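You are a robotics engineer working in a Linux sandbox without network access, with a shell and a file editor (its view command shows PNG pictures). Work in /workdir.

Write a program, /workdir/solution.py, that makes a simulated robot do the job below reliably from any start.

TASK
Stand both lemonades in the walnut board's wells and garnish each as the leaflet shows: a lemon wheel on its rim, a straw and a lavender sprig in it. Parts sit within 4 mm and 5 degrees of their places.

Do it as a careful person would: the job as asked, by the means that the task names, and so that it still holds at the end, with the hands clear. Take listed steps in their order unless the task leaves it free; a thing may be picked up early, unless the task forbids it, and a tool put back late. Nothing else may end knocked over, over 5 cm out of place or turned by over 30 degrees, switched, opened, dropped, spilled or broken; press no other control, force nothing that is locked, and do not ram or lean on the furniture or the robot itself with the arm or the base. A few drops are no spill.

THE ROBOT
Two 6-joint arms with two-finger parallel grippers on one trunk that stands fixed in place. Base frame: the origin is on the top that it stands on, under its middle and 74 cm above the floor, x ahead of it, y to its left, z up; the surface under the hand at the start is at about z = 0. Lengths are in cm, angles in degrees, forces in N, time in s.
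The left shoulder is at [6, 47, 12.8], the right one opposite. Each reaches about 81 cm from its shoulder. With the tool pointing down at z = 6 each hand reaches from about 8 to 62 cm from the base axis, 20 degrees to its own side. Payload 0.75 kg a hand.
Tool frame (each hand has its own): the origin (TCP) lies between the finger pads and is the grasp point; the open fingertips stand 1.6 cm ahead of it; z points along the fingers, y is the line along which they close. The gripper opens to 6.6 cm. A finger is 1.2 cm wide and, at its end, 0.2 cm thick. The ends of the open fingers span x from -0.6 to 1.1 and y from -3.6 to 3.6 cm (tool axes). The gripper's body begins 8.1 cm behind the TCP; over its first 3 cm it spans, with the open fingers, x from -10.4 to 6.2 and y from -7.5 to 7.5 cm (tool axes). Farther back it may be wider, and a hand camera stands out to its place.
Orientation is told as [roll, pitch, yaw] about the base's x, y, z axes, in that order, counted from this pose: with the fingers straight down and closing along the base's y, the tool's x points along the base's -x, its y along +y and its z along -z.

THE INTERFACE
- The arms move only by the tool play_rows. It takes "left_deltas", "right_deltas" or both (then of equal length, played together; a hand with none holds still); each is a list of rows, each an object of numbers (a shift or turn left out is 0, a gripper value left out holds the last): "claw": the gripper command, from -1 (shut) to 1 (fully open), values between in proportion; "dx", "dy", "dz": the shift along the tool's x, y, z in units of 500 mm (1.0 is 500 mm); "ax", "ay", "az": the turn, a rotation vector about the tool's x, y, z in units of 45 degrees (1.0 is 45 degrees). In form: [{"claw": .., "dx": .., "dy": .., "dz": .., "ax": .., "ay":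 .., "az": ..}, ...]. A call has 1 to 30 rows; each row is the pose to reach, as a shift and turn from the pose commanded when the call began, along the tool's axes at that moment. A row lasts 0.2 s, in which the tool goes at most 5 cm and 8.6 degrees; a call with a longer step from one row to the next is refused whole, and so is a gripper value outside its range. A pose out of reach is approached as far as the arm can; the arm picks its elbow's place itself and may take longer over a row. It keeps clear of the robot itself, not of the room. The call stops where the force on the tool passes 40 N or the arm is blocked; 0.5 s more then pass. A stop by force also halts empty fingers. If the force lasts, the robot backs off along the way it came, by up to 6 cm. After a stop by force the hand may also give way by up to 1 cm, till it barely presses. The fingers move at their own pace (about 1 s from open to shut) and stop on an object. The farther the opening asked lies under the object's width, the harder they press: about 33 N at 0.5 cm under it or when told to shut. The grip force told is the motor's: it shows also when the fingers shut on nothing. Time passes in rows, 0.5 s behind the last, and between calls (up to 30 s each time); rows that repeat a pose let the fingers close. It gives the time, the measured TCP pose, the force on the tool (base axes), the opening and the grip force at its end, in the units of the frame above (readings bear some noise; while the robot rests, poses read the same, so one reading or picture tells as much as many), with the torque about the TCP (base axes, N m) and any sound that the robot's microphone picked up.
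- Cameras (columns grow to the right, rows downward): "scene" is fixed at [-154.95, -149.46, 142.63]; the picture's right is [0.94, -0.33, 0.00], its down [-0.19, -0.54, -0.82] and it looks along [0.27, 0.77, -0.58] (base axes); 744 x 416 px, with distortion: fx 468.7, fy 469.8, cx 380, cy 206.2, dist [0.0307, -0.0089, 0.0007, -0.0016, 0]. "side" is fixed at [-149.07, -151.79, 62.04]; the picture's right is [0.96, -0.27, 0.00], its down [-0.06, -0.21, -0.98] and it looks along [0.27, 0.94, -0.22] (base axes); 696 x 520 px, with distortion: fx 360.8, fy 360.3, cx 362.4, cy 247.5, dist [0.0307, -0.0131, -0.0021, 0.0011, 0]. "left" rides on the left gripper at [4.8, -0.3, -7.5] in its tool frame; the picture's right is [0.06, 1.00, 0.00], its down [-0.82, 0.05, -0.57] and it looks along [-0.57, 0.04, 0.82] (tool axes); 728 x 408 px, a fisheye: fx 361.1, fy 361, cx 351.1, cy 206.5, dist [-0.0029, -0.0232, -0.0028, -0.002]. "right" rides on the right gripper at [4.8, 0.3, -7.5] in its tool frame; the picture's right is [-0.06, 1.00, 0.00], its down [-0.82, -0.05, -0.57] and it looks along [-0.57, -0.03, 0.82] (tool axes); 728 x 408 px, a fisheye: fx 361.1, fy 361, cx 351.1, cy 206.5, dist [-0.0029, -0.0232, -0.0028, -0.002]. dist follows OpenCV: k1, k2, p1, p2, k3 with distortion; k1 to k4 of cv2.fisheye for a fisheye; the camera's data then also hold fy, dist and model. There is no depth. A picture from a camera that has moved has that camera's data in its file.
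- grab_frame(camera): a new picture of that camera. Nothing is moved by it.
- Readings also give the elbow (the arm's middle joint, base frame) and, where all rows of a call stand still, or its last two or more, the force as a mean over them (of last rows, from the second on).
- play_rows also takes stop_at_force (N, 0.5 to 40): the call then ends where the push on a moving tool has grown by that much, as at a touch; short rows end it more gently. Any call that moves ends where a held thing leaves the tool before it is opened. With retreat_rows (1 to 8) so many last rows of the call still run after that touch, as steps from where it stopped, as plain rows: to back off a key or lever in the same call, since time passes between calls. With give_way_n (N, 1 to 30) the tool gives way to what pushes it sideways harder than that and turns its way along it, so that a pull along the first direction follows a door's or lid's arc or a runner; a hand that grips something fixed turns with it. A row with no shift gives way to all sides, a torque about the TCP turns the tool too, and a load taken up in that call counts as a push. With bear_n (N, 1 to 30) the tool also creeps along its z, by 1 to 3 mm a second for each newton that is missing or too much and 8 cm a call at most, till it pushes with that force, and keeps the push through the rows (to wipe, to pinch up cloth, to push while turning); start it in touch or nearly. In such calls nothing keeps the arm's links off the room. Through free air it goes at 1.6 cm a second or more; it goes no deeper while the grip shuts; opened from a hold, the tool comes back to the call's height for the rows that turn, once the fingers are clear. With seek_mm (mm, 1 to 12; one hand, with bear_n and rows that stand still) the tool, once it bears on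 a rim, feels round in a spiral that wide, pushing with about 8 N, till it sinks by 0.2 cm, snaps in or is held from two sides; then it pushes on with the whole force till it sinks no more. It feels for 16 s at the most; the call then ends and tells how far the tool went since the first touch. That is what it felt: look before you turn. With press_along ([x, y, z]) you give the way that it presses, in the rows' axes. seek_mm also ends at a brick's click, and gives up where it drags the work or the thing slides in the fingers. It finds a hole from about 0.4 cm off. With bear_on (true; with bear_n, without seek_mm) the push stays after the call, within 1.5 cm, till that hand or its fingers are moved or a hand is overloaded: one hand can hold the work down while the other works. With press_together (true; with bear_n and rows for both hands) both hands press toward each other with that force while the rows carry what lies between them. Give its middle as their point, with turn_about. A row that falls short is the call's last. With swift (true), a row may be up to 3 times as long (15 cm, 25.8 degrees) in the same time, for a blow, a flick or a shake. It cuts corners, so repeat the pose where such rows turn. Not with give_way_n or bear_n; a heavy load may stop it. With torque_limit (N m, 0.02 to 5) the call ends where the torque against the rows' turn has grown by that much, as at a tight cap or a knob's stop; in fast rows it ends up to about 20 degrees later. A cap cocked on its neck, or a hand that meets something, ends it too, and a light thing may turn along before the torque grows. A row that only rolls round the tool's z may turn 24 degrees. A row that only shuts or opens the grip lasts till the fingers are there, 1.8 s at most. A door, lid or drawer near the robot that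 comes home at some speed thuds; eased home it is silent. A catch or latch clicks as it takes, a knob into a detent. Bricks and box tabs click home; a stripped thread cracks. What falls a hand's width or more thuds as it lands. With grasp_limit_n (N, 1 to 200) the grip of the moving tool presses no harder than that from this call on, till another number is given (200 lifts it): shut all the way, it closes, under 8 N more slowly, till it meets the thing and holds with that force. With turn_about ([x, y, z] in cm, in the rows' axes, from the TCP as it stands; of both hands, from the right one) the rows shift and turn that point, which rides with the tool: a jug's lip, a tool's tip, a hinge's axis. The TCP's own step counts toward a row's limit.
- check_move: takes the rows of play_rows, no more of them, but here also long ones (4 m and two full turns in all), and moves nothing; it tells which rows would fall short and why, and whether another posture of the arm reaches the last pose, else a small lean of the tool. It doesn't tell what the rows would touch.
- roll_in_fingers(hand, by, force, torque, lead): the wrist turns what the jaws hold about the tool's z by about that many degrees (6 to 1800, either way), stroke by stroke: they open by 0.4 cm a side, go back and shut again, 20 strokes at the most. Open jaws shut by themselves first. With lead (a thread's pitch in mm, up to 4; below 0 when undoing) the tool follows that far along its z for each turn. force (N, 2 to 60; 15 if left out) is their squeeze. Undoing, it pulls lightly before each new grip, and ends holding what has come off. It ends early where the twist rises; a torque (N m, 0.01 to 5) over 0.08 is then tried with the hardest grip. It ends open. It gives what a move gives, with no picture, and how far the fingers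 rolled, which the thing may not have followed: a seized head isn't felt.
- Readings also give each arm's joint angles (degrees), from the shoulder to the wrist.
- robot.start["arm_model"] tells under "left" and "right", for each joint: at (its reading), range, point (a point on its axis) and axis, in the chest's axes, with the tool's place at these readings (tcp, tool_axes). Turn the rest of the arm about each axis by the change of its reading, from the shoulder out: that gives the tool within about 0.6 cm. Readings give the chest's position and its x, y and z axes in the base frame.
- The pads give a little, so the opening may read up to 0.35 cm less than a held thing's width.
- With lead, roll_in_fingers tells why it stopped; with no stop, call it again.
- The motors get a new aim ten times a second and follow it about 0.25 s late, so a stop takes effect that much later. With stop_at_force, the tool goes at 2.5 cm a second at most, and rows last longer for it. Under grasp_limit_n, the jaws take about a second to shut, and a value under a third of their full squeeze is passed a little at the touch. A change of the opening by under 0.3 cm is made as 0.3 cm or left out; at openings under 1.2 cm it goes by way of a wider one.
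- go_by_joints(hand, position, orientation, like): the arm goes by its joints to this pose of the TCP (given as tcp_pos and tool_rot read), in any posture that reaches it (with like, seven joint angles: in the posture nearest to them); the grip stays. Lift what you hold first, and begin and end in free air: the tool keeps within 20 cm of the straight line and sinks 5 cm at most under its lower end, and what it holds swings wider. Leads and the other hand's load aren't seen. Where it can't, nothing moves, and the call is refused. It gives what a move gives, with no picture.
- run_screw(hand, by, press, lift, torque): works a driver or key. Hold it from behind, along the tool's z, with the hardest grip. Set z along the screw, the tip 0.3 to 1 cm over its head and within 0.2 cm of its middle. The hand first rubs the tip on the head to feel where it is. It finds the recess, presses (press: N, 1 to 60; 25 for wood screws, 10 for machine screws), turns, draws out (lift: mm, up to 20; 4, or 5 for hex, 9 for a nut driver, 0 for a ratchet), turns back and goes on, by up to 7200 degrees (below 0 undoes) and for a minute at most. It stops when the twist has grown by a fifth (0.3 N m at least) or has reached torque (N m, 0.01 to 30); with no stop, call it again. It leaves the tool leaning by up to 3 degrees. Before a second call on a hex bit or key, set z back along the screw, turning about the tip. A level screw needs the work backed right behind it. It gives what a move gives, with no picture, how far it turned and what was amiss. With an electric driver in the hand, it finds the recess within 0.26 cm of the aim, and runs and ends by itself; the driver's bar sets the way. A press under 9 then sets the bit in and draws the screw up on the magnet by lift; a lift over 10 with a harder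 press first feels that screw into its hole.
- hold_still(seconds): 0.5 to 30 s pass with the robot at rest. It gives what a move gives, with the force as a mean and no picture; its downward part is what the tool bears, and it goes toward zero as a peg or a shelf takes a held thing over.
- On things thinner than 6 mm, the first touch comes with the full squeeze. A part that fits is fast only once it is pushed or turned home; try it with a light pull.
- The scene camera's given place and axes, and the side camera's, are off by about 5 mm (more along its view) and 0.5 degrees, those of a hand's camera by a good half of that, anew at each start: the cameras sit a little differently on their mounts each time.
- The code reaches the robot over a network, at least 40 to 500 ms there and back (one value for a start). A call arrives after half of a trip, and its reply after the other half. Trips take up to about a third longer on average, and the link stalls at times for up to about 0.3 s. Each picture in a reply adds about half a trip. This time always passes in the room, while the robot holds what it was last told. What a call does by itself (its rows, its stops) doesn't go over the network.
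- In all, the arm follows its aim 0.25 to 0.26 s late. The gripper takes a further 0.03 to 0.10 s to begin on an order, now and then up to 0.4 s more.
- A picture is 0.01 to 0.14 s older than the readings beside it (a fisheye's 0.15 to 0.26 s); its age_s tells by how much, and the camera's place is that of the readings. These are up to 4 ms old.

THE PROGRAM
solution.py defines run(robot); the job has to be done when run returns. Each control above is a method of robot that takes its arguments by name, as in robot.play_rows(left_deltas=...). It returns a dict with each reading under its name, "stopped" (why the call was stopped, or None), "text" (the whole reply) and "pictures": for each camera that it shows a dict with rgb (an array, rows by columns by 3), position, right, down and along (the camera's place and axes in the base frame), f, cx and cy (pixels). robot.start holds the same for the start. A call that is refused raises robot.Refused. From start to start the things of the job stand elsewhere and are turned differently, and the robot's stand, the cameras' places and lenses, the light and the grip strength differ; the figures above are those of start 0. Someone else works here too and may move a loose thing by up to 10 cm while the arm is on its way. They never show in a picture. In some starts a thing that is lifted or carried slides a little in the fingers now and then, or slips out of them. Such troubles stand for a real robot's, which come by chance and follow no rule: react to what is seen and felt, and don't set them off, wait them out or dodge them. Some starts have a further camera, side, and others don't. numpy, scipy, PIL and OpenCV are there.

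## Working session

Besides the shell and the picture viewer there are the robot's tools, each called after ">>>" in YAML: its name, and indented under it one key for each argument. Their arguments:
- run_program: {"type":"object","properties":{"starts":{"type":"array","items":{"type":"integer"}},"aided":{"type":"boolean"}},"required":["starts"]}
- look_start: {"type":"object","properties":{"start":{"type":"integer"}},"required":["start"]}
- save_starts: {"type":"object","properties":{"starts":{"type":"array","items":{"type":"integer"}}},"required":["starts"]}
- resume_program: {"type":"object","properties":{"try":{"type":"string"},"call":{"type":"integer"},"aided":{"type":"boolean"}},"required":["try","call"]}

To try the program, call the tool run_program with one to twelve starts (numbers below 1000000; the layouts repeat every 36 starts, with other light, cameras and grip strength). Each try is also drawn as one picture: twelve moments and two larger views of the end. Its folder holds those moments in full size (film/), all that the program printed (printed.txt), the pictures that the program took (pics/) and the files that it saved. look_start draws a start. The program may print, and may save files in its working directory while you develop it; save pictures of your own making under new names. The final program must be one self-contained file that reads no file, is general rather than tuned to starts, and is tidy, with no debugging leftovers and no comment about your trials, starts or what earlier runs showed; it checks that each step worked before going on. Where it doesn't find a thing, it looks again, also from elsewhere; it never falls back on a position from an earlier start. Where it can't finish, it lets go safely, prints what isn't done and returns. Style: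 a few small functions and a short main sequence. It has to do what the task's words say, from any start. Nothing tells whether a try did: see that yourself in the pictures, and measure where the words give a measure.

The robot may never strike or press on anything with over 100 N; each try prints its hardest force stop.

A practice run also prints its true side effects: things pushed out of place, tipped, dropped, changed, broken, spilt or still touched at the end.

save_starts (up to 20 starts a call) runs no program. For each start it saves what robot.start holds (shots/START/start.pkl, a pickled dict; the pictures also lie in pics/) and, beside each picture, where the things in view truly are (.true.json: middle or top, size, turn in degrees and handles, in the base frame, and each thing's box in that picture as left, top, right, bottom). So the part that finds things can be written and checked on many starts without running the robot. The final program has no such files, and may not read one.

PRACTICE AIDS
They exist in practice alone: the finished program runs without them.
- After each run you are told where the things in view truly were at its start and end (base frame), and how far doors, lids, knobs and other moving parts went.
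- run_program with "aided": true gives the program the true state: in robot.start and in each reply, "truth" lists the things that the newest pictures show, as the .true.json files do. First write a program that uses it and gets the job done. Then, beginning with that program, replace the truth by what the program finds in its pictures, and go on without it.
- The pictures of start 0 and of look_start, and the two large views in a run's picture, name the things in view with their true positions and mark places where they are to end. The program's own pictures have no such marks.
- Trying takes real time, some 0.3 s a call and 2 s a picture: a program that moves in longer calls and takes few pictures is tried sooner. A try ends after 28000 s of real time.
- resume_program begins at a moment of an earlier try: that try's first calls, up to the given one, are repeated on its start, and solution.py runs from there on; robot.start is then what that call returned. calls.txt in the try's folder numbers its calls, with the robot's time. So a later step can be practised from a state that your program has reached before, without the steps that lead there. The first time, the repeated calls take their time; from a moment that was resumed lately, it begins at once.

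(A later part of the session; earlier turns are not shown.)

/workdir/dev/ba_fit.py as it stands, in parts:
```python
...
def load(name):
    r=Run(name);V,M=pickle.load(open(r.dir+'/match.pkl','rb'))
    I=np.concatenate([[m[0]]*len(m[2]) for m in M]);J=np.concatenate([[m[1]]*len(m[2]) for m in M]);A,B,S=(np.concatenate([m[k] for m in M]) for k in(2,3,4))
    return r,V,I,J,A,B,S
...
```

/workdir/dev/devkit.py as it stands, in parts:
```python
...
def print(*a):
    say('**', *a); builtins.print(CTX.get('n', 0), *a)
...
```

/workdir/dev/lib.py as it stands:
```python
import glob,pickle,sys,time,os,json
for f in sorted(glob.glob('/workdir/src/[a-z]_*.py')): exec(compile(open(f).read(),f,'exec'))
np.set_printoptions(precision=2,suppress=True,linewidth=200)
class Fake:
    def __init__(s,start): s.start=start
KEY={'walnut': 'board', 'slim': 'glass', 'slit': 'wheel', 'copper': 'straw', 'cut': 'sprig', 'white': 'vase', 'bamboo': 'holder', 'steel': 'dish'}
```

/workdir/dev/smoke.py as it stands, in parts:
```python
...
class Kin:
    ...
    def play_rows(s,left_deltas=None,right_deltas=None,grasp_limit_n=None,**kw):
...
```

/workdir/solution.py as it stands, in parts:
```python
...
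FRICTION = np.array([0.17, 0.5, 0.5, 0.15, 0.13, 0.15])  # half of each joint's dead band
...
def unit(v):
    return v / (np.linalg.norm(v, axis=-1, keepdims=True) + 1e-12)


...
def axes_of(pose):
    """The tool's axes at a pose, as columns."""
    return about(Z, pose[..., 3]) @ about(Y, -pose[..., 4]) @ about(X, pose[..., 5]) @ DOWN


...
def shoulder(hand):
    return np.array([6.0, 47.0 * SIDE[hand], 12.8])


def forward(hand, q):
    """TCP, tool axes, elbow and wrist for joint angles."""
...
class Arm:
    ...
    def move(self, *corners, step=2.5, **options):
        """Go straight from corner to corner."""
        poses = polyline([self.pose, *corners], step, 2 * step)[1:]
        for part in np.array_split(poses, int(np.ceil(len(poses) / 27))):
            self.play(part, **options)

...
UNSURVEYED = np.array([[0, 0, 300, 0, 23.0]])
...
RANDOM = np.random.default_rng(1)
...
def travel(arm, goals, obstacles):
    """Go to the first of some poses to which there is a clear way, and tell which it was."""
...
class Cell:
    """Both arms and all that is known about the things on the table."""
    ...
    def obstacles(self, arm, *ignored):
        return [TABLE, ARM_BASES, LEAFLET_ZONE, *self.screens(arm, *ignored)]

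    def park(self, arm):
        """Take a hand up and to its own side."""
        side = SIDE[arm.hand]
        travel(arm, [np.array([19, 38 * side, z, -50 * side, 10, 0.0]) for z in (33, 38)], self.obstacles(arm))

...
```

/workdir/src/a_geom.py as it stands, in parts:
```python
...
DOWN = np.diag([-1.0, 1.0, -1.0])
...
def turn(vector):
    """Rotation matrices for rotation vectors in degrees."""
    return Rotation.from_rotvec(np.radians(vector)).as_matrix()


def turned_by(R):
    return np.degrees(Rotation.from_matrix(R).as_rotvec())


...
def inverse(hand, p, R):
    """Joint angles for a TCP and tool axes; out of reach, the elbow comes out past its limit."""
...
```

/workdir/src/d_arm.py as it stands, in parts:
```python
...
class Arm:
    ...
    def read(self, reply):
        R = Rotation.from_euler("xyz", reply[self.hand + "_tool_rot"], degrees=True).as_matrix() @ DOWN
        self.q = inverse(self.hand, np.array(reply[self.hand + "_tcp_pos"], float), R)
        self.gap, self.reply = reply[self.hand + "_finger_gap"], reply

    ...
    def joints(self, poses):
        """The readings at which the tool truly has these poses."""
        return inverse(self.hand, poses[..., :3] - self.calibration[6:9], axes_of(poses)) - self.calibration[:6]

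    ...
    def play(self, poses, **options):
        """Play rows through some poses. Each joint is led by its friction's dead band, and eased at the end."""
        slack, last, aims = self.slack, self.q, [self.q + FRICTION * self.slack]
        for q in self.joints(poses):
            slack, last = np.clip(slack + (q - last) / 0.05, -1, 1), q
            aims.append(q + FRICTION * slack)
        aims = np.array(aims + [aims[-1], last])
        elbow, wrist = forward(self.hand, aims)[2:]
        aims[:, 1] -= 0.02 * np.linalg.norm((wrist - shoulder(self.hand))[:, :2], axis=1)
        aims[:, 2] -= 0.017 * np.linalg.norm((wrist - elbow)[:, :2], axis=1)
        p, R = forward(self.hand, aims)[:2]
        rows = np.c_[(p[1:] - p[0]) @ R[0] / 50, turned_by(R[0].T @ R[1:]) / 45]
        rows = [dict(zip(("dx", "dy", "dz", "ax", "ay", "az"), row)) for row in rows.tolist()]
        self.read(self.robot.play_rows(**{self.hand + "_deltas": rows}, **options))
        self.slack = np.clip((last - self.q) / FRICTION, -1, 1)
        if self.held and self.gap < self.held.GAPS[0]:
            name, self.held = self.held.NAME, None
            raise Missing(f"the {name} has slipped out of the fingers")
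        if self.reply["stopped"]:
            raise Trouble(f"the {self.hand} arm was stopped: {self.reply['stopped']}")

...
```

```bash
cd /workdir; cat > /tmp/f.py <<'EOF'
exec(open('/workdir/dev/lib.py').read())
base,L=pickle.load(open(sorted(glob.glob('/workdir/runs/018*/log.pkl'))[-1],'rb'))
q0=inverse('left',*base)
for tag,c,p,rot,F,T,t,J in L:
    R=Rotation.from_euler('xyz',rot,degrees=True).as_matrix()@DOWN;pc,Rc=base[0]+c[:3],turn(c[3:])@base[1];qc=inverse('left',pc,Rc)
    f=lambda v:' '.join('%5.2f'%x for x in v)
    print('%-6s'%tag,f(qc-q0),'|',' '.join('%4.1f'%x for x in np.array(J)[[0,1,3,4,5,6]]-qc),'|',f(p-pc),'|',f(turned_by(R@Rc.T)),t)
EOF
python3 /tmp/f.py
```

```text
zero    0.00  0.00  0.00  0.00  0.00  0.00 |  0.0  0.1 -0.1  0.1  0.0 -0.2 |  0.00 -0.00 -0.00 |  0.00  0.00  0.00 15.8
roll    0.00  0.00  0.00  0.00  0.00 -0.10 | -0.1  0.1 -0.1  0.1  0.0 -0.1 |  0.00 -0.00 -0.01 | -0.03  0.07  0.07 16.8
roll    0.00  0.00  0.00  0.00  0.00 -0.20 | -0.1  0.1 -0.1  0.1  0.0  0.0 |  0.00 -0.00 -0.01 | -0.07  0.14  0.13 17.8
roll    0.00  0.00  0.00  0.00  0.00 -0.30 | -0.1  0.1 -0.1  0.1  0.0  0.1 |  0.00 -0.00 -0.02 | -0.10  0.20  0.20 18.7
roll    0.00  0.00  0.00  0.00  0.00 -0.40 | -0.1  0.0 -0.1  0.1  0.0  0.2 |  0.00 -0.00 -0.03 | -0.13  0.27  0.26 19.7
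roll    0.00  0.00  0.00  0.00  0.00 -0.50 |  0.0  0.0 -0.1  0.1 -0.2 -0.1 | -0.01 -0.03 -0.01 | -0.14  0.06  0.03 20.6
roll    0.00  0.00 -0.00  0.00  0.00 -0.60 |  0.0  0.0  0.0  0.1 -0.2  0.0 | -0.01 -0.02 -0.03 | -0.17  0.13  0.10 21.6
roll    0.00  0.00  0.00  0.00  0.00 -0.70 |  0.0  0.0  0.0  0.1 -0.2  0.1 | -0.02 -0.01 -0.09 | -0.09  0.18  0.04 22.6
roll    0.00  0.00  0.00  0.00  0.00 -0.80 |  0.0  0.0  0.1  0.1 -0.2  0.2 | -0.02 -0.00 -0.10 | -0.12  0.24  0.10 23.5
roll    0.00  0.00 -0.00  0.00  0.00 -0.90 | -0.1  0.0  0.1  0.1 -0.2  0.3 | -0.02 -0.00 -0.11 | -0.15  0.31  0.17 24.5
roll    0.00  0.00  0.00  0.00  0.00 -1.00 | -0.1  0.0  0.2  0.3 -0.4 -0.3 | -0.06 -0.03 -0.12 | -0.14  0.04 -0.19 25.4
roll    0.00  0.00 -0.00  0.00  0.00 -1.10 | -0.1  0.0  0.2  0.3 -0.2 -0.2 | -0.06  0.03 -0.16 |  0.10  0.23 -0.12 26.4
roll    0.00  0.00  0.00  0.00  0.00 -1.20 | -0.1  0.0  0.2  0.1 -0.1 -0.1 | -0.01  0.04 -0.14 |  0.06  0.08 -0.03 27.4
roll    0.00  0.00  0.00  0.00  0.00 -1.30 | -0.1  0.0  0.1  0.1 -0.1  0.0 | -0.01  0.04 -0.14 |  0.03  0.15  0.03 28.3
roll    0.00  0.00  0.00  0.00  0.00 -1.40 | -0.1  0.0  0.1  0.1 -0.1  0.1 | -0.01  0.04 -0.13 | -0.01  0.21  0.10 29.3
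roll    0.00  0.00 -0.00  0.00  0.00 -1.50 | -0.1  0.0  0.1  0.1 -0.1  0.2 | -0.01  0.03 -0.12 | -0.04  0.28  0.17 30.3
roll    0.00  0.00  0.00  0.00  0.00 -1.60 | -0.1  0.0  0.1  0.2 -0.1 -0.3 | -0.04  0.03 -0.13 |  0.18  0.03 -0.12 31.2
pitch  -0.01  0.05 -0.11  0.08  0.15 -1.68 | -0.1  0.0  0.2  0.1 -0.2 -0.2 | -0.04  0.03 -0.13 | -0.00 -0.06 -0.12 32.2
pitch  -0.02  0.09 -0.22  0.17  0.30 -1.76 | -0.1 -0.0  0.3  0.3 -0.1 -0.3 | -0.06  0.11 -0.20 |  0.25  0.12 -0.19 33.2
pitch  -0.03  0.14 -0.34  0.25  0.45 -1.83 | -0.0 -0.1  0.4  0.2 -0.2 -0.3 | -0.06  0.10 -0.18 |  0.07  0.04 -0.19 34.1
pitch  -0.04  0.19 -0.45  0.33  0.60 -1.91 | -0.0 -0.1  0.5  0.1 -0.3 -0.2 | -0.05  0.12 -0.19 |  0.07  0.04 -0.20 35.1
pitch  -0.05  0.23 -0.56  0.41  0.75 -1.99 | -0.0 -0.2  0.6  0.0 -0.4 -0.1 | -0.05  0.12 -0.17 | -0.02 -0.01 -0.20 36.0
pitch  -0.06  0.28 -0.67  0.49  0.91 -2.06 | -0.0 -0.2  0.6  0.0 -0.2 -0.0 | -0.08  0.15 -0.17 |  0.16  0.07  0.00 37.0
pitch  -0.07  0.33 -0.79  0.57  1.06 -2.14 | -0.0 -0.3  0.6 -0.0 -0.3  0.0 | -0.08  0.14 -0.15 | -0.05  0.05 -0.07 38.0
pitch  -0.08  0.38 -0.90  0.65  1.21 -2.21 | -0.0 -0.3  0.7 -0.1 -0.5  0.1 | -0.08  0.14 -0.13 | -0.14  0.01 -0.07 38.9
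pitch  -0.08  0.42 -1.01  0.73  1.36 -2.29 |  0.0 -0.4  0.5 -0.1 -0.1  0.2 | -0.04  0.22 -0.01 | -0.04  0.04  0.13 39.9
pitch  -0.09  0.47 -1.12  0.81  1.51 -2.36 |  0.0 -0.4  0.5 -0.1 -0.3  0.2 | -0.06  0.20 -0.00 | -0.13 -0.00  0.02 40.9
pitch  -0.10  0.52 -1.24  0.89  1.66 -2.43 |  0.0 -0.4  0.6 -0.2 -0.4  0.2 | -0.06  0.19  0.01 | -0.25  0.02 -0.05 41.8
pitch  -0.11  0.57 -1.35  0.97  1.81 -2.50 |  0.0 -0.4  0.8 -0.2 -0.6  0.3 | -0.05  0.19  0.02 | -0.34 -0.03 -0.05 42.8
pitch  -0.12  0.62 -1.47  1.04  1.97 -2.58 |  0.0 -0.3  0.3 -0.3  0.1  0.1 |  0.00  0.19  0.03 |  0.04 -0.15  0.04 43.7
pitch  -0.13  0.67 -1.58  1.12  2.12 -2.65 |  0.1 -0.3  0.4 -0.4 -0.1  0.2 | -0.02  0.17  0.06 | -0.05 -0.20  0.04 44.7
pitch  -0.14  0.72 -1.70  1.20  2.27 -2.72 |  0.1 -0.4  0.4 -0.5 -0.2  0.2 | -0.02  0.16  0.07 | -0.14 -0.24  0.14 45.7
pitch  -0.15  0.76 -1.81  1.27  2.42 -2.79 |  0.1 -0.3  0.5 -0.5 -0.4  0.3 | -0.02  0.15  0.08 | -0.23 -0.28  0.14 46.6
down   -0.15  0.76 -1.69  1.24  2.31 -2.75 |  0.1 -0.3  0.4 -0.5 -0.3  0.3 | -0.02  0.14  0.14 | -0.32 -0.32  0.14 47.6
down   -0.15  0.75 -1.56  1.21  2.20 -2.70 |  0.1 -0.3  0.3 -0.5 -0.2  0.2 | -0.02  0.14  0.21 | -0.32 -0.32  0.14 48.5
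down   -0.15  0.74 -1.44  1.18  2.09 -2.66 |  0.1 -0.3  0.1 -0.5 -0.0  0.2 | -0.02  0.13  0.27 | -0.32 -0.32  0.14 49.5
down   -0.15  0.74 -1.31  1.15  1.97 -2.61 |  0.1 -0.3  0.0 -0.4  0.1  0.2 | -0.03  0.12  0.32 | -0.32 -0.32  0.14 50.5
down   -0.15  0.73 -1.19  1.12  1.86 -2.56 |  0.1 -0.3 -0.1 -0.4  0.2  0.2 | -0.03  0.12  0.37 | -0.32 -0.32  0.14 51.4
down   -0.15  0.72 -1.07  1.09  1.75 -2.52 |  0.1 -0.3 -0.2 -0.4  0.1  0.1 | -0.02  0.07  0.45 | -0.44 -0.30 -0.03 52.4
down   -0.15  0.72 -0.95  1.06  1.64 -2.47 |  0.1 -0.3 -0.1 -0.3  0.0  0.1 | -0.05  0.08  0.35 | -0.35 -0.26 -0.03 53.4
down   -0.15  0.71 -0.82  1.03  1.53 -2.43 |  0.1 -0.3 -0.3 -0.3  0.1  0.1 | -0.05  0.08  0.39 | -0.35 -0.26  0.07 54.3
down   -0.15  0.71 -0.70  1.00  1.42 -2.38 |  0.1 -0.3  0.0 -0.3 -0.1  0.1 | -0.05  0.08  0.27 | -0.28 -0.16 -0.11 55.3
down   -0.15  0.70 -0.58  0.97  1.31 -2.33 |  0.1 -0.3 -0.1 -0.2  0.0  0.0 | -0.06  0.08  0.30 | -0.25 -0.22 -0.03 56.2
down   -0.15  0.70 -0.46  0.94  1.19 -2.29 |  0.1 -0.3 -0.1 -0.2  0.2 -0.0 | -0.09  0.07  0.33 | -0.28 -0.16 -0.11 57.2
down   -0.15  0.69 -0.34  0.91  1.08 -2.24 |  0.1 -0.1 -0.3 -0.2  0.1  0.0 | -0.09  0.03  0.40 | -0.40 -0.14  0.02 58.2
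down   -0.15  0.69 -0.22  0.88  0.97 -2.19 |  0.1 -0.1 -0.4 -0.1  0.2  0.0 | -0.09  0.03  0.44 | -0.40 -0.14  0.02 59.1
down   -0.15  0.69 -0.10  0.84  0.86 -2.15 |  0.1 -0.1 -0.1 -0.1 -0.0  0.1 | -0.10  0.03  0.28 | -0.40 -0.14 -0.08 60.1
down   -0.15  0.68  0.02  0.81  0.75 -2.10 |  0.1 -0.1 -0.2 -0.1  0.1  0.0 | -0.10  0.04  0.32 | -0.31 -0.10 -0.08 61.1
down   -0.15  0.68  0.14  0.78  0.64 -2.05 |  0.1 -0.1 -0.2 -0.0  0.0 -0.0 | -0.11 -0.00  0.36 | -0.43 -0.08 -0.15 62.0
side   -0.23  0.64  0.19  0.85  0.61 -2.16 |  0.2 -0.1 -0.3 -0.1  0.0  0.1 | -0.16 -0.03  0.35 | -0.43 -0.08 -0.15 63.0
side   -0.31  0.61  0.24  0.92  0.57 -2.26 |  0.2 -0.1 -0.3 -0.2  0.1  0.2 | -0.21 -0.05  0.33 | -0.43 -0.08 -0.15 63.9
side   -0.40  0.57  0.28  1.00  0.53 -2.36 |  0.2 -0.0 -0.4 -0.2  0.0  0.2 | -0.12 -0.05  0.29 | -0.40 -0.14  0.02 64.9
side   -0.48  0.54  0.33  1.07  0.50 -2.46 |  0.2  0.0 -0.3 -0.2  0.0  0.2 | -0.09 -0.06  0.27 | -0.40 -0.14  0.02 65.9
side   -0.56  0.50  0.38  1.14  0.46 -2.57 |  0.2  0.0 -0.4 -0.2  0.1  0.1 | -0.09 -0.06  0.24 | -0.28 -0.16 -0.01 66.8
side   -0.64  0.47  0.42  1.21  0.43 -2.67 |  0.2  0.1 -0.3 -0.2  0.0  0.1 | -0.06 -0.06  0.19 | -0.28 -0.16 -0.01 67.8
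side   -0.73  0.43  0.47  1.29  0.39 -2.77 |  0.3  0.1 -0.4 -0.3  0.1  0.2 | -0.12 -0.08  0.18 | -0.28 -0.16 -0.01 68.8
side   -0.81  0.40  0.52  1.36  0.36 -2.88 |  0.2  0.2 -0.4 -0.3  0.1  0.2 | -0.13 -0.13  0.20 | -0.28 -0.16 -0.01 69.7
side   -0.89  0.36  0.56  1.43  0.32 -2.98 |  0.2  0.2 -0.4 -0.3  0.0  0.2 | -0.13 -0.14  0.16 | -0.28 -0.16 -0.01 70.7
side   -0.97  0.33  0.61  1.51  0.29 -3.08 |  0.2  0.2 -0.4 -0.2  0.1  0.1 | -0.10 -0.10  0.14 | -0.19 -0.12 -0.11 71.6
side   -1.06  0.29  0.65  1.58  0.25 -3.19 |  0.2  0.3 -0.4 -0.1  0.1 -0.0 | -0.06 -0.13  0.12 | -0.19 -0.12 -0.11 72.6
side   -1.14  0.26  0.70  1.65  0.22 -3.29 |  0.2  0.3 -0.5 -0.1  0.1  0.0 | -0.13 -0.16  0.11 | -0.10 -0.08 -0.11 73.6
side   -1.22  0.23  0.74  1.73  0.19 -3.40 |  0.1  0.3 -0.5  0.0  0.2  0.0 | -0.06 -0.14  0.08 | -0.13 -0.02 -0.08 74.5
side   -1.31  0.19  0.79  1.80  0.15 -3.50 |  0.2  0.4 -0.5 -0.1  0.2  0.1 | -0.11 -0.16  0.07 | -0.13 -0.02 -0.08 75.5
side   -1.39  0.16  0.83  1.88  0.12 -3.61 |  0.1  0.4 -0.5  0.1  0.2 -0.1 | -0.04 -0.13  0.06 | -0.03  0.02 -0.08 76.5
side   -1.47  0.13  0.88  1.95  0.08 -3.71 |  0.1  0.3 -0.6 -0.0  0.3  0.0 | -0.09 -0.14  0.05 | -0.03  0.02 -0.08 77.4
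kick1  -1.52  0.03  1.17  1.84 -0.33 -3.95 |  0.1  0.4 -0.8 -0.2  0.5  0.1 | -0.03 -0.16  0.05 |  0.14 -0.08  0.08 78.6
kick1  -1.39  0.31  0.79  1.81 -0.43 -3.83 | -0.2  0.1 -0.3  0.9  0.2 -0.8 |  0.01 -0.03 -0.03 |  0.15  0.40 -0.23 79.7
kick1  -1.29  0.04  0.92  1.85 -0.40 -3.77 |  0.0  0.4 -0.4 -0.0  0.5 -0.1 |  0.08 -0.04 -0.17 |  0.45 -0.04  0.16 80.9
kick1  -1.26 -0.12  1.65  1.54 -1.12 -3.51 | -0.1  0.6 -0.5  0.7  0.4 -0.7 |  0.03 -0.19 -0.24 |  0.43  0.26 -0.21 82.0
kick1  -1.34  0.24  1.02  1.85 -0.89 -3.92 | -0.0  0.2  0.1 -0.4  0.1  0.5 |  0.14  0.03 -0.29 |  0.26  0.04  0.48 83.2
kick1  -1.46  0.23  0.88  2.27 -0.64 -4.36 | -0.1  0.2  0.1  0.5  0.4 -0.4 | -0.02  0.11 -0.41 |  0.66  0.36 -0.13 84.4
kick1  -1.39  0.08  1.20  1.85 -1.01 -3.99 | -0.1  0.4 -0.2  0.2  0.4  0.1 |  0.02 -0.01 -0.24 |  0.32  0.39  0.22 85.5
kick1  -1.33  0.14  1.57  1.26 -1.42 -3.42 | -0.1  0.3 -0.6  0.4  0.5 -0.3 |  0.14 -0.04  0.03 |  0.11  0.18  0.19 86.7
kick1  -1.30  0.20  1.06  1.23 -1.04 -3.31 |  0.0  0.3 -0.1 -0.2  0.1  0.0 | -0.02 -0.03 -0.16 |  0.21 -0.07  0.06 88.0
kick1  -1.34  0.42  0.85  1.05 -0.93 -3.16 | -0.1  0.0  0.2  0.6 -0.0 -0.7 | -0.08  0.04 -0.12 |  0.16  0.15 -0.36 89.1
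kick1  -1.37  0.37  0.97  0.96 -1.00 -2.95 |  0.1  0.1 -0.1  0.3  0.5 -0.3 | -0.13  0.09 -0.16 |  0.51  0.15 -0.13 90.3
kick1  -1.45  0.41  1.04  1.01 -1.39 -3.20 | -0.2  0.0 -0.1  0.9  0.0 -1.0 | -0.04  0.03 -0.01 |  0.06  0.25 -0.46 91.4
kick2  -1.58  0.06  1.35  1.11 -1.43 -3.60 |  0.1  0.4 -0.4 -0.1  0.8  0.1 | -0.05 -0.00 -0.17 |  0.61  0.11  0.19 92.6
kick2  -1.68 -0.39  1.84  0.84 -1.52 -3.13 | -0.3  0.8 -0.3  0.8 -0.0 -0.7 |  0.15 -0.25 -0.53 |  0.48  0.46 -0.13 93.8
kick2  -1.77 -0.25  1.60  1.15 -1.40 -3.64 |  0.1  0.7 -0.1  0.2  0.4  0.0 | -0.06 -0.07 -0.62 |  0.84  0.35  0.07 94.9
kick2  -1.73 -0.47  2.14  1.01 -1.97 -3.31 | -0.1  0.8 -0.4  0.1 -0.1 -0.1 |  0.13 -0.30 -0.41 |  0.25  0.13  0.03 96.1
kick2  -1.35 -0.04  1.30  0.59 -1.29 -2.67 | -0.0  0.4  0.3  0.2  0.0 -0.2 | -0.05 -0.01 -0.63 |  0.72  0.25 -0.04 97.2
kick2  -1.31  0.36  0.66  0.54 -1.05 -2.40 | -0.2 -0.0  0.4  0.3 -0.2 -0.3 |  0.03  0.11 -0.34 |  0.23  0.23 -0.13 98.4
kick2  -1.27  0.22  0.63  0.46 -0.96 -2.48 |  0.2  0.1  0.2 -0.0  0.4  0.2 | -0.10  0.12 -0.33 |  0.55  0.21  0.13 99.6
kick2  -1.10 -0.11  0.94  0.08 -0.83 -1.79 | -0.1  0.5 -0.1  0.1 -0.2 -0.0 |  0.08 -0.15 -0.29 |  0.09  0.08  0.07 100.7
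kick2  -1.11 -0.50  1.86 -0.25 -1.47 -1.38 |  0.1  0.8 -0.6  0.1  0.3 -0.2 | -0.08 -0.27 -0.46 |  0.62  0.03 -0.12 101.9
kick2  -1.12 -0.13  1.38  0.07 -1.29 -1.71 | -0.3  0.5 -0.1  0.6  0.1 -0.6 |  0.11 -0.05 -0.45 |  0.56  0.31 -0.03 103.2
kick2  -1.16 -0.13  1.32  0.54 -1.27 -2.26 |  0.1  0.5 -0.0  0.2  0.2 -0.1 | -0.11 -0.06 -0.48 |  0.61  0.20 -0.14 104.3
kick2  -1.35 -0.02  1.11  1.12 -1.31 -2.71 | -0.3  0.4  0.2  1.1  0.1 -1.0 |  0.05  0.06 -0.51 |  0.67  0.52 -0.20 105.5
joints -1.35 -0.02  1.11  1.12 -1.31 -2.71 | -0.2  0.4  0.2  0.5  0.1 -0.6 |  0.09  0.02 -0.47 |  0.59  0.19 -0.21 106.7
joints -1.35 -0.02  1.23  1.09 -1.42 -2.66 | -0.2  0.4  0.1  0.5  0.2 -0.6 |  0.08  0.02 -0.44 |  0.59  0.19 -0.21 107.7
joints -1.35 -0.03  1.34  1.06 -1.53 -2.61 | -0.2  0.4 -0.0  0.6  0.3 -0.7 |  0.09  0.03 -0.42 |  0.68  0.23 -0.11 108.7
joints -1.35 -0.03  1.46  1.02 -1.64 -2.57 | -0.2  0.4 -0.1  0.6  0.3 -0.6 |  0.08  0.02 -0.40 |  0.68  0.23 -0.11 109.6
joints -1.35 -0.03  1.58  0.99 -1.75 -2.52 | -0.1  0.4 -0.2  0.2  0.4 -0.4 |  0.06  0.02 -0.35 |  0.62  0.13  0.07 110.6
joints -1.35 -0.03  1.70  0.95 -1.86 -2.47 | -0.1  0.4  0.1  0.3  0.3 -0.3 |  0.05  0.04 -0.57 |  0.83  0.15  0.04 111.5
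joints -1.35 -0.03  1.81  0.92 -1.97 -2.42 | -0.1  0.4  0.1  0.3  0.3 -0.4 |  0.05  0.02 -0.52 |  0.80  0.21 -0.03 112.5
joints -1.35 -0.03  1.93  0.89 -2.08 -2.37 | -0.1  0.5 -0.0  0.3  0.4 -0.4 |  0.05  0.02 -0.48 |  0.83  0.15 -0.06 113.5
joints -1.35 -0.04  2.04  0.85 -2.19 -2.32 | -0.1  0.5 -0.1  0.4  0.4 -0.5 |  0.05  0.01 -0.44 |  0.83  0.15 -0.06 114.4
joints -1.35 -0.04  2.16  0.82 -2.30 -2.27 | -0.1  0.5  0.0  0.3  0.3 -0.4 |  0.04 -0.00 -0.53 |  0.80  0.21 -0.13 115.4
joints -1.35 -0.04  2.28  0.78 -2.41 -2.23 | -0.1  0.5 -0.1  0.3  0.4 -0.5 |  0.04 -0.00 -0.50 |  0.83  0.15 -0.06 116.3
joints -1.35 -0.04  2.39  0.74 -2.52 -2.18 | -0.1  0.5 -0.1  0.4  0.4 -0.5 |  0.05 -0.00 -0.51 |  0.80  0.21 -0.13 117.3
joints -1.35 -0.04  2.51  0.71 -2.63 -2.13 | -0.1  0.5 -0.1  0.4  0.4 -0.5 |  0.03 -0.00 -0.52 |  0.83  0.15 -0.06 118.3
joints -1.36  0.01  2.40  0.79 -2.48 -2.21 | -0.1  0.4  0.1  0.3  0.2 -0.4 |  0.02  0.01 -0.55 |  0.83  0.15 -0.06 119.2
joints -1.37  0.05  2.29  0.88 -2.33 -2.29 | -0.1  0.4  0.2  0.2  0.1 -0.3 |  0.04  0.02 -0.60 |  0.74  0.11 -0.06 120.2
joints -1.38  0.10  2.18  0.96 -2.17 -2.37 | -0.1  0.4  0.3  0.1 -0.1 -0.2 |  0.04  0.02 -0.62 |  0.65  0.06 -0.06 121.2
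joints -1.39  0.14  2.07  1.04 -2.02 -2.44 | -0.1  0.3  0.4  0.4  0.2 -0.3 | -0.02  0.09 -0.76 |  0.96  0.35 -0.11 122.1
joints -1.40  0.18  1.96  1.13 -1.87 -2.52 | -0.1  0.4  0.5  0.3  0.0 -0.3 | -0.02  0.08 -0.77 |  0.87  0.30 -0.11 123.1
joints -1.41  0.23  1.85  1.21 -1.72 -2.60 | -0.1  0.3  0.7  0.2 -0.1 -0.2 | -0.02  0.08 -0.78 |  0.78  0.26 -0.11 124.0
joints -1.41  0.27  1.75  1.29 -1.57 -2.68 | -0.1  0.3  0.8  0.1 -0.3 -0.1 | -0.01  0.07 -0.78 |  0.69  0.22 -0.11 125.0
joints -1.42  0.32  1.64  1.37 -1.42 -2.75 | -0.1  0.2  0.9  0.2 -0.4 -0.0 | -0.01  0.07 -0.79 |  0.60  0.17 -0.11 126.0
joints -1.43  0.36  1.53  1.45 -1.27 -2.83 | -0.0  0.4  1.0  0.1 -0.2 -0.1 |  0.00  0.11 -1.01 |  1.02  0.21 -0.07 126.9
joints -1.44  0.41  1.42  1.53 -1.12 -2.90 | -0.0  0.3  1.0 -0.0 -0.3  0.0 |  0.00  0.10 -0.99 |  0.93  0.17 -0.07 127.9
joints -1.45  0.46  1.31  1.61 -0.96 -2.98 | -0.0  0.3  1.1 -0.1 -0.5  0.1 |  0.00  0.09 -0.98 |  0.84  0.12 -0.07 128.8
```

```bash
cd /workdir; cat > dev/ex_fric.py <<'EOF'

import pickle, time
def run(robot):
    cell = Cell(robot); arm = cell.arms['left']; log=[]
    for a in cell.arms.values():
        back = 6 * unit((shoulder(a.hand) - a.pose[:3])[:2]); a.move(np.r_[a.pose[:2] + back, 30.5, a.pose[3:]]); cell.park(a)
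    for ip,pose in enumerate(([18.5,-5.7,30,-64,49,0],[19.2,5.3,29,-34,57,0])):
      travel(arm,[np.array(pose,float)],cell.obstacles(arm)+[UNSURVEYED]); base=forward('left',arm.q)[:2]
      at=lambda v:(base[0]+v[:3],turn(v[3:])@base[1])
      c=np.zeros(6)
      def cmd(seq,tag):
        nonlocal c
        p,R=map(np.array,zip(*[at(v) for v in [c,*seq]]))
        rows = np.c_[(p[1:] - p[0]) @ R[0] / 50, turned_by(R[0].T @ R[1:]) / 45]
        c=seq[-1]; r=robot.play_rows(left_deltas=[dict(zip(("dx", "dy", "dz", "ax", "ay", "az"), row)) for row in rows.tolist()]); arm.read(r)
        P,Q=forward('left',arm.q)[:2]; log.append(((ip,)+tag,c,np.r_[P-p[-1],turned_by(Q@R[-1].T)],arm.q-inverse('left',p[-1],R[-1])))
      for up,yaw in ((1.5,0),(1.5,4),(1.5,-4),(3,8)):
        for n in (1,3,7):
            for k in range(6):
                v=RANDOM.normal(size=6)*[.1,.1,.1,.15,.15,.15]; far=v+[0,0,up,0,0,yaw]
                cmd([(c+far)/2,far,far,*np.linspace(far,v,n+1)[1:]],(up,yaw,n)) if yaw*1/n<8 else None
      cmd([0*c],(0,0,0))
    pickle.dump(log,open('log.pkl','wb'))
EOF
cat src/[a-y]_*.py dev/ex_fric.py > solution.py
```

```text
(no output)
```

>>> run_program:
  starts: [0,3]
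  aided: true

```text
start 0: the program ran to its end; ended at 303 s after 140 calls; force stops 0; side effects: none; picture: runs/019_start0/film.png
truly, at the start (base frame, cm): walnut serving board middle [20.1, -0.5, 0.9], turned -94.0 degrees; slim lemonade glass middle [15.6, 18.7, 7.5], turned -124.0 degrees; slit lemon wheel middle [6.9, -22.1, 3.2], turned -32.0 degrees; copper straw middle [25.2, -22.7, 10.6], turned -79.0 degrees; cut lavender sprig middle [27.7, 19.5, 11.2], turned -91.0 degrees; slim lemonade glass middle [11.2, 33.9, 7.5], turned -74.0 degrees; slit lemon wheel middle [3.9, -26.8, 3.2], turned -32.0 degrees; copper straw middle [26.3, -28.1, 10.6], turned -79.0 degrees; cut lavender sprig middle [35.2, 28.8, 11.2], turned -111.0 degrees; leaflet middle [42.7, -6.6, 13.3], turned -89.0 degrees; white bud vase middle [27.1, 22.0, 3.5], turned -90.0 degrees; bamboo straw holder middle [25.7, -25.4, 2.5], turned -79.0 degrees; white bud vase middle [35.0, 31.4, 3.5], turned -109.0 degrees; steel garnish dish middle [8.2, -26.2, 1.8], turned -122.0 degrees
truly, at the end (base frame, cm): walnut serving board middle [20.1, -0.5, 0.9], turned -94.0 degrees; slim lemonade glass middle [15.6, 18.7, 7.5], turned -124.0 degrees; slit lemon wheel middle [6.9, -22.1, 3.2], turned -32.0 degrees; copper straw middle [25.2, -22.7, 10.6], turned -79.0 degrees; cut lavender sprig middle [27.7, 19.5, 11.2], turned -91.0 degrees; slim lemonade glass middle [11.2, 33.9, 7.5], turned -74.0 degrees; slit lemon wheel middle [3.9, -26.8, 3.2], turned -32.0 degrees; copper straw middle [26.3, -28.1, 10.6], turned -79.0 degrees; cut lavender sprig middle [35.2, 28.8, 11.2], turned -111.0 degrees; white bud vase middle [27.1, 22.0, 3.5], turned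 -90.0 degrees; leaflet middle [42.7, -6.6, 13.3], turned -89.0 degrees; bamboo straw holder middle [25.7, -25.4, 2.5], turned -79.0 degrees; steel garnish dish middle [8.2, -26.2, 1.8], turned -122.0 degrees; white bud vase middle [35.0, 31.4, 3.5], turned -109.0 degrees

start 3: the program ran to its end; ended at 300 s after 140 calls; force stops 0; side effects: none; picture: runs/019_start3/film.png
truly, at the start (base frame, cm): walnut serving board middle [18.0, 4.5, 0.9], turned -93.0 degrees; slim lemonade glass middle [5.2, 10.1, 7.5], turned -68.0 degrees; slit lemon wheel middle [20.1, -21.1, 3.2], turned 9.0 degrees; copper straw middle [33.7, -22.4, 10.6], turned -70.0 degrees; cut lavender sprig middle [29.3, 18.6, 11.2], turned -89.0 degrees; slim lemonade glass middle [7.5, 26.5, 7.5], turned -72.0 degrees; slit lemon wheel middle [21.0, -26.6, 3.2], turned 9.0 degrees; copper straw middle [35.6, -27.7, 10.6], turned -70.0 degrees; cut lavender sprig middle [15.7, 32.7, 11.2], turned -91.0 degrees; leaflet middle [48.0, 12.8, 13.3], turned -103.0 degrees; white bud vase middle [28.6, 21.1, 3.5], turned -88.0 degrees; steel garnish dish middle [23.8, -23.3, 1.8], turned -81.0 degrees; bamboo straw holder middle [34.6, -25.0, 2.5], turned -70.0 degrees; white bud vase middle [14.6, 35.0, 3.5], turned -89.0 degrees
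truly, at the end (base frame, cm): walnut serving board middle [18.0, 4.5, 0.9], turned -93.0 degrees; slim lemonade glass middle [5.2, 10.1, 7.5], turned -68.0 degrees; slit lemon wheel middle [20.1, -21.1, 3.2], turned 9.0 degrees; copper straw middle [33.7, -22.4, 10.6], turned -70.0 degrees; cut lavender sprig middle [29.3, 18.6, 11.2], turned -89.0 degrees; slim lemonade glass middle [7.5, 26.5, 7.5], turned -72.0 degrees; slit lemon wheel middle [21.0, -26.6, 3.2], turned 9.0 degrees; copper straw middle [35.6, -27.7, 10.6], turned -70.0 degrees; cut lavender sprig middle [15.7, 32.7, 11.2], turned -91.0 degrees; white bud vase middle [28.6, 21.1, 3.5], turned -88.0 degrees; steel garnish dish middle [23.8, -23.3, 1.8], turned -81.0 degrees; bamboo straw holder middle [34.6, -25.0, 2.5], turned -70.0 degrees; leaflet middle [48.0, 12.8, 13.3], turned -103.0 degrees; white bud vase middle [14.6, 35.0, 3.5], turned -89.0 degrees
```

```bash
cd /workdir; cat > /tmp/f.py <<'EOF'
exec(open('/workdir/dev/lib.py').read())
f=lambda v:' '.join('%5.2f'%x for x in v)
for fn in sorted(glob.glob('/workdir/runs/019*/log.pkl')):
  L=pickle.load(open(fn,'rb'));print(fn)
  for tag in dict.fromkeys(l[0] for l in L):
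    E=np.array([np.r_[l[2],l[3]] for l in L if l[0]==tag])
    if len(E)>1: print('%-16s'%str(tag),f(E.mean(0)[:6]),'| sd',f(E.std(0,ddof=1)[:6]),'| q',f(E.std(0,ddof=1)[6:]))
EOF
python3 /tmp/f.py
```

```text
/workdir/runs/019_start0/log.pkl
(0, 1.5, 0, 1)   -0.09  0.02  0.14  0.13 -0.15 -0.13 | sd  0.08  0.08  0.27  0.25  0.15  0.11 | q  0.11  0.24  0.24  0.21  0.18  0.14
(0, 1.5, 0, 3)   -0.09  0.06  0.10  0.12 -0.17 -0.11 | sd  0.08  0.04  0.16  0.22  0.17  0.14 | q  0.10  0.13  0.10  0.24  0.12  0.17
(0, 1.5, 0, 7)   -0.09  0.04  0.19  0.08 -0.22 -0.24 | sd  0.08  0.13  0.34  0.37  0.15  0.22 | q  0.12  0.36  0.12  0.41  0.22  0.37
(0, 1.5, 4, 1)   -0.08 -0.02 -0.21  0.46 -0.36  0.24 | sd  0.08  0.04  0.20  0.21  0.09  0.15 | q  0.10  0.15  0.33  0.23  0.33  0.29
(0, 1.5, 4, 3)   -0.05 -0.08 -0.21  0.42 -0.26  0.01 | sd  0.05  0.06  0.17  0.15  0.11  0.10 | q  0.07  0.19  0.19  0.14  0.18  0.15
(0, 1.5, 4, 7)   -0.09 -0.10 -0.34  0.47 -0.22 -0.03 | sd  0.06  0.07  0.32  0.22  0.09  0.13 | q  0.09  0.20  0.29  0.21  0.30  0.21
(0, 1.5, -4, 1)  -0.03  0.02 -0.04  0.24  0.04 -0.23 | sd  0.06  0.10  0.34  0.30  0.08  0.17 | q  0.11  0.32  0.25  0.33  0.16  0.42
(0, 1.5, -4, 3)  -0.02  0.08  0.09  0.15 -0.09 -0.12 | sd  0.05  0.07  0.21  0.27  0.17  0.17 | q  0.08  0.23  0.09  0.20  0.16  0.36
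(0, 1.5, -4, 7)   0.01  0.12  0.14  0.01 -0.21 -0.13 | sd  0.03  0.06  0.20  0.19  0.21  0.19 | q  0.09  0.18  0.23  0.24  0.19  0.28
(0, 3, 8, 3)     -0.06 -0.19 -0.65  0.91 -0.33  0.08 | sd  0.06  0.02  0.03  0.16  0.15  0.13 | q  0.12  0.14  0.25  0.22  0.31  0.25
(0, 3, 8, 7)     -0.06 -0.21 -0.71  0.96 -0.32  0.02 | sd  0.03  0.03  0.04  0.08  0.16  0.14 | q  0.06  0.08  0.16  0.24  0.16  0.22
(1, 1.5, 0, 1)   -0.03 -0.02  0.58 -0.47  0.25  0.18 | sd  0.08  0.12  0.17  0.28  0.11  0.11 | q  0.12  0.29  0.24  0.23  0.20  0.23
(1, 1.5, 0, 3)   -0.04 -0.03  0.55 -0.47  0.24  0.21 | sd  0.09  0.06  0.22  0.23  0.12  0.13 | q  0.14  0.17  0.27  0.23  0.18  0.24
(1, 1.5, 0, 7)   -0.07 -0.04  0.58 -0.51  0.20  0.17 | sd  0.07  0.07  0.09  0.15  0.12  0.11 | q  0.13  0.14  0.11  0.20  0.18  0.25
(1, 1.5, 4, 1)   -0.17 -0.30  0.04  0.16  0.21  0.27 | sd  0.07  0.05  0.05  0.10  0.09  0.07 | q  0.11  0.08  0.09  0.12  0.15  0.11
(1, 1.5, 4, 3)   -0.11 -0.31  0.08  0.13  0.13  0.19 | sd  0.06  0.05  0.05  0.05  0.09  0.15 | q  0.08  0.03  0.11  0.08  0.14  0.12
(1, 1.5, 4, 7)   -0.12 -0.31  0.03  0.13  0.04  0.19 | sd  0.04  0.06  0.06  0.19  0.11  0.10 | q  0.11  0.10  0.09  0.11  0.19  0.15
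(1, 1.5, -4, 1)  -0.05  0.02  0.79 -1.12  0.30 -0.21 | sd  0.04  0.03  0.14  0.24  0.16  0.06 | q  0.10  0.10  0.10  0.20  0.09  0.13
(1, 1.5, -4, 3)   0.01  0.02  0.84 -1.05  0.25 -0.13 | sd  0.03  0.07  0.06  0.10  0.11  0.17 | q  0.06  0.07  0.16  0.16  0.12  0.23
(1, 1.5, -4, 7)  -0.01  0.03  0.73 -0.88  0.22 -0.06 | sd  0.05  0.03  0.12  0.30  0.08  0.16 | q  0.09  0.16  0.08  0.17  0.21  0.25
(1, 3, 8, 3)     -0.06 -0.31 -0.02  0.06  0.15  0.22 | sd  0.06  0.04  0.11  0.07  0.07  0.12 | q  0.13  0.12  0.24  0.18  0.14  0.35
(1, 3, 8, 7)     -0.14 -0.29 -0.02  0.25  0.02  0.09 | sd  0.10  0.05  0.06  0.18  0.06  0.12 | q  0.21  0.16  0.20  0.20  0.22  0.42
/workdir/runs/019_start3/log.pkl
(0, 1.5, 0, 1)   -0.00  0.05 -0.06  0.17  0.18 -0.19 | sd  0.08  0.11  0.24  0.34  0.14  0.16 | q  0.07  0.28  0.26  0.23  0.22  0.22
(0, 1.5, 0, 3)    0.11  0.08  0.03 -0.00  0.16 -0.04 | sd  0.03  0.06  0.12  0.19  0.11  0.20 | q  0.06  0.12  0.22  0.24  0.28  0.27
(0, 1.5, 0, 7)    0.10  0.10  0.03 -0.02  0.09  0.04 | sd  0.08  0.14  0.25  0.32  0.10  0.14 | q  0.09  0.38  0.29  0.17  0.20  0.24
(0, 1.5, 4, 1)    0.15  0.01 -0.26  0.32  0.02  0.26 | sd  0.08  0.08  0.24  0.14  0.08  0.11 | q  0.14  0.16  0.27  0.26  0.23  0.33
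(0, 1.5, 4, 3)    0.06 -0.00 -0.39  0.44 -0.04  0.22 | sd  0.09  0.07  0.26  0.16  0.06  0.06 | q  0.13  0.15  0.44  0.15  0.32  0.13
(0, 1.5, 4, 7)   -0.02 -0.07 -0.47  0.54 -0.03  0.06 | sd  0.05  0.08  0.19  0.21  0.09  0.09 | q  0.09  0.21  0.22  0.18  0.08  0.24
(0, 1.5, -4, 1)   0.18  0.14 -0.12  0.08  0.18 -0.04 | sd  0.05  0.09  0.22  0.33  0.15  0.14 | q  0.10  0.33  0.28  0.14  0.27  0.30
(0, 1.5, -4, 3)   0.28  0.17  0.21 -0.14  0.04 -0.02 | sd  0.05  0.08  0.32  0.32  0.14  0.10 | q  0.13  0.24  0.29  0.29  0.23  0.25
(0, 1.5, -4, 7)   0.26  0.20  0.25 -0.26  0.11  0.02 | sd  0.06  0.03  0.19  0.22  0.13  0.07 | q  0.09  0.16  0.22  0.23  0.21  0.22
(0, 3, 8, 3)      0.12 -0.14 -0.81  0.79  0.16  0.33 | sd  0.08  0.08  0.10  0.13  0.09  0.15 | q  0.11  0.17  0.20  0.18  0.22  0.26
(0, 3, 8, 7)      0.04 -0.16 -0.75  1.01 -0.02  0.09 | sd  0.05  0.08  0.03  0.06  0.05  0.10 | q  0.08  0.15  0.23  0.18  0.08  0.23
(1, 1.5, 0, 1)   -0.12 -0.06  0.61 -0.59  0.06  0.11 | sd  0.09  0.09  0.16  0.28  0.06  0.12 | q  0.17  0.28  0.19  0.19  0.12  0.27
(1, 1.5, 0, 3)   -0.22 -0.12  0.47 -0.28 -0.02 -0.05 | sd  0.09  0.05  0.12  0.14  0.14  0.15 | q  0.16  0.19  0.14  0.19  0.19  0.16
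(1, 1.5, 0, 7)   -0.16 -0.11  0.32 -0.27  0.11 -0.10 | sd  0.10  0.07  0.14  0.23  0.10  0.24 | q  0.13  0.13  0.15  0.15  0.11  0.22
(1, 1.5, 4, 1)   -0.30 -0.35 -0.08  0.32  0.09  0.06 | sd  0.03  0.09  0.10  0.12  0.11  0.09 | q  0.07  0.15  0.28  0.11  0.17  0.28
(1, 1.5, 4, 3)   -0.28 -0.37 -0.10  0.25  0.03 -0.01 | sd  0.06  0.08  0.10  0.09  0.12  0.08 | q  0.07  0.10  0.21  0.12  0.10  0.17
(1, 1.5, 4, 7)   -0.25 -0.43 -0.09  0.16  0.08  0.01 | sd  0.04  0.05  0.06  0.11  0.09  0.10 | q  0.08  0.06  0.12  0.11  0.11  0.13
(1, 1.5, -4, 1)   0.01  0.02  0.61 -0.83  0.14 -0.24 | sd  0.09  0.05  0.11  0.26  0.09  0.10 | q  0.12  0.19  0.08  0.13  0.18  0.13
(1, 1.5, -4, 3)  -0.03  0.03  0.56 -0.72  0.06 -0.20 | sd  0.08  0.05  0.11  0.24  0.20  0.14 | q  0.18  0.13  0.22  0.27  0.30  0.24
(1, 1.5, -4, 7)  -0.01  0.03  0.55 -0.72  0.06 -0.11 | sd  0.08  0.04  0.06  0.26  0.09  0.10 | q  0.15  0.14  0.12  0.10  0.22  0.29
(1, 3, 8, 3)     -0.24 -0.46 -0.08  0.24  0.13  0.12 | sd  0.08  0.07  0.11  0.15  0.13  0.12 | q  0.17  0.13  0.19  0.12  0.28  0.22
(1, 3, 8, 7)     -0.24 -0.40 -0.17  0.26  0.04  0.00 | sd  0.05  0.07  0.07  0.12  0.06  0.08 | q  0.10  0.13  0.20  0.12  0.21  0.19
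```

```bash
cd /workdir; sed -i 's|self.slack = np.clip((last - self.q) / FRICTION, -1, 1)|self.slack = np.clip(KEEP * (last - self.q) / FRICTION, -1, 1)|' src/d_arm.py; cat > dev/ex_fric.py <<'EOF'

import pickle, time
KEEP=1
def run(robot):
    global KEEP
    cell = Cell(robot); arm = cell.arms['left']; log=[]
    for a in cell.arms.values():
        back = 6 * unit((shoulder(a.hand) - a.pose[:3])[:2]); a.move(np.r_[a.pose[:2] + back, 30.5, a.pose[3:]]); cell.park(a)
    def miss(goal):
        p,R=arm.tool; return np.r_[p-goal[:3],turned_by(R@axes_of(goal).T)]
    for ip,pose in enumerate(([18.5,-5.7,29,-64,49,0],[19.2,5.3,29,-34,57,0],[16,3,29,-80,30,0])):
      pose=np.array(pose,float); travel(arm,[pose+[0,0,4,0,0,0]],cell.obstacles(arm)+[UNSURVEYED])
      for KEEP,mode in ((1,0),(.4,0),(0,0),(.4,1),(0,1),(.4,2)):
        for rep in range(2):
            goal=pose+RANDOM.normal(size=6)*[.5,.5,.5,2,2,1]; arm.move(goal+[0,0,4,0,0,0]); E=[]
            ups=goal+np.array([[0,0,z,y,0,0] for z in(1.5,2.5) for y in (-6,-3,3,6)]); far=ups[np.argmax(np.min(np.abs(arm.joints(ups)-arm.joints(goal))/FRICTION,1))]
            for k in range(6):
                if mode==1 and k: arm.move(far,goal,step=1)
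                elif mode==2 and k: arm.move(far,goal,step=.5)
                else: arm.move(goal,step=1)
                E.append(miss(goal))
            log.append((KEEP,mode,ip,np.array(E)))
    pickle.dump(log,open('log.pkl','wb'))
EOF
cat src/[a-y]_*.py dev/ex_fric.py > solution.py
```

```text
(no output)
```

>>> run_program:
  starts: [0,3]
  aided: true

```text
start 0: the program ran to its end; ended at 532 s after 259 calls; force stops 0; side effects: none; picture: runs/020_start0/film.png
truly, at the start (base frame, cm): walnut serving board middle [20.1, -0.5, 0.9], turned -94.0 degrees; slim lemonade glass middle [15.6, 18.7, 7.5], turned -124.0 degrees; slit lemon wheel middle [6.9, -22.1, 3.2], turned -32.0 degrees; copper straw middle [25.2, -22.7, 10.6], turned -79.0 degrees; cut lavender sprig middle [27.7, 19.5, 11.2], turned -91.0 degrees; slim lemonade glass middle [11.2, 33.9, 7.5], turned -74.0 degrees; slit lemon wheel middle [3.9, -26.8, 3.2], turned -32.0 degrees; copper straw middle [26.3, -28.1, 10.6], turned -79.0 degrees; cut lavender sprig middle [35.2, 28.8, 11.2], turned -111.0 degrees; leaflet middle [42.7, -6.6, 13.3], turned -89.0 degrees; white bud vase middle [27.1, 22.0, 3.5], turned -90.0 degrees; bamboo straw holder middle [25.7, -25.4, 2.5], turned -79.0 degrees; white bud vase middle [35.0, 31.4, 3.5], turned -109.0 degrees; steel garnish dish middle [8.2, -26.2, 1.8], turned -122.0 degrees
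truly, at the end (base frame, cm): walnut serving board middle [20.1, -0.5, 0.9], turned -94.0 degrees; slim lemonade glass middle [15.6, 18.7, 7.5], turned -124.0 degrees; slit lemon wheel middle [6.9, -22.1, 3.2], turned -32.0 degrees; copper straw middle [25.2, -22.7, 10.6], turned -79.0 degrees; cut lavender sprig middle [27.7, 19.5, 11.2], turned -91.0 degrees; slim lemonade glass middle [11.2, 33.9, 7.5], turned -74.0 degrees; slit lemon wheel middle [3.9, -26.8, 3.2], turned -32.0 degrees; copper straw middle [26.3, -28.1, 10.6], turned -79.0 degrees; cut lavender sprig middle [35.2, 28.8, 11.2], turned -111.0 degrees; bamboo straw holder middle [25.7, -25.4, 2.5], turned -79.0 degrees; leaflet middle [42.7, -6.6, 13.3], turned -89.0 degrees; white bud vase middle [27.1, 22.0, 3.5], turned -90.0 degrees; steel garnish dish middle [8.2, -26.2, 1.8], turned -122.0 degrees; white bud vase middle [35.0, 31.4, 3.5], turned -109.0 degrees

start 3: the program ran to its end; ended at 527 s after 259 calls; force stops 0; side effects: none; picture: runs/020_start3/film.png
truly, at the start (base frame, cm): walnut serving board middle [18.0, 4.5, 0.9], turned -93.0 degrees; slim lemonade glass middle [5.2, 10.1, 7.5], turned -68.0 degrees; slit lemon wheel middle [20.1, -21.1, 3.2], turned 9.0 degrees; copper straw middle [33.7, -22.4, 10.6], turned -70.0 degrees; cut lavender sprig middle [29.3, 18.6, 11.2], turned -89.0 degrees; slim lemonade glass middle [7.5, 26.5, 7.5], turned -72.0 degrees; slit lemon wheel middle [21.0, -26.6, 3.2], turned 9.0 degrees; copper straw middle [35.6, -27.7, 10.6], turned -70.0 degrees; cut lavender sprig middle [15.7, 32.7, 11.2], turned -91.0 degrees; leaflet middle [48.0, 12.8, 13.3], turned -103.0 degrees; white bud vase middle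 [28.6, 21.1, 3.5], turned -88.0 degrees; steel garnish dish middle [23.8, -23.3, 1.8], turned -81.0 degrees; bamboo straw holder middle [34.6, -25.0, 2.5], turned -70.0 degrees; white bud vase middle [14.6, 35.0, 3.5], turned -89.0 degrees
truly, at the end (base frame, cm): walnut serving board middle [18.0, 4.5, 0.9], turned -93.0 degrees; slim lemonade glass middle [5.2, 10.1, 7.5], turned -68.0 degrees; slit lemon wheel middle [20.1, -21.1, 3.2], turned 9.0 degrees; copper straw middle [33.7, -22.4, 10.6], turned -70.0 degrees; cut lavender sprig middle [29.3, 18.6, 11.2], turned -89.0 degrees; slim lemonade glass middle [7.5, 26.5, 7.5], turned -72.0 degrees; slit lemon wheel middle [21.0, -26.6, 3.2], turned 9.0 degrees; copper straw middle [35.6, -27.7, 10.6], turned -70.0 degrees; cut lavender sprig middle [15.7, 32.7, 11.2], turned -91.0 degrees; white bud vase middle [28.6, 21.1, 3.5], turned -88.0 degrees; steel garnish dish middle [23.8, -23.3, 1.8], turned -81.0 degrees; bamboo straw holder middle [34.6, -25.0, 2.5], turned -70.0 degrees; leaflet middle [48.0, 12.8, 13.3], turned -103.0 degrees; white bud vase middle [14.6, 35.0, 3.5], turned -89.0 degrees
```

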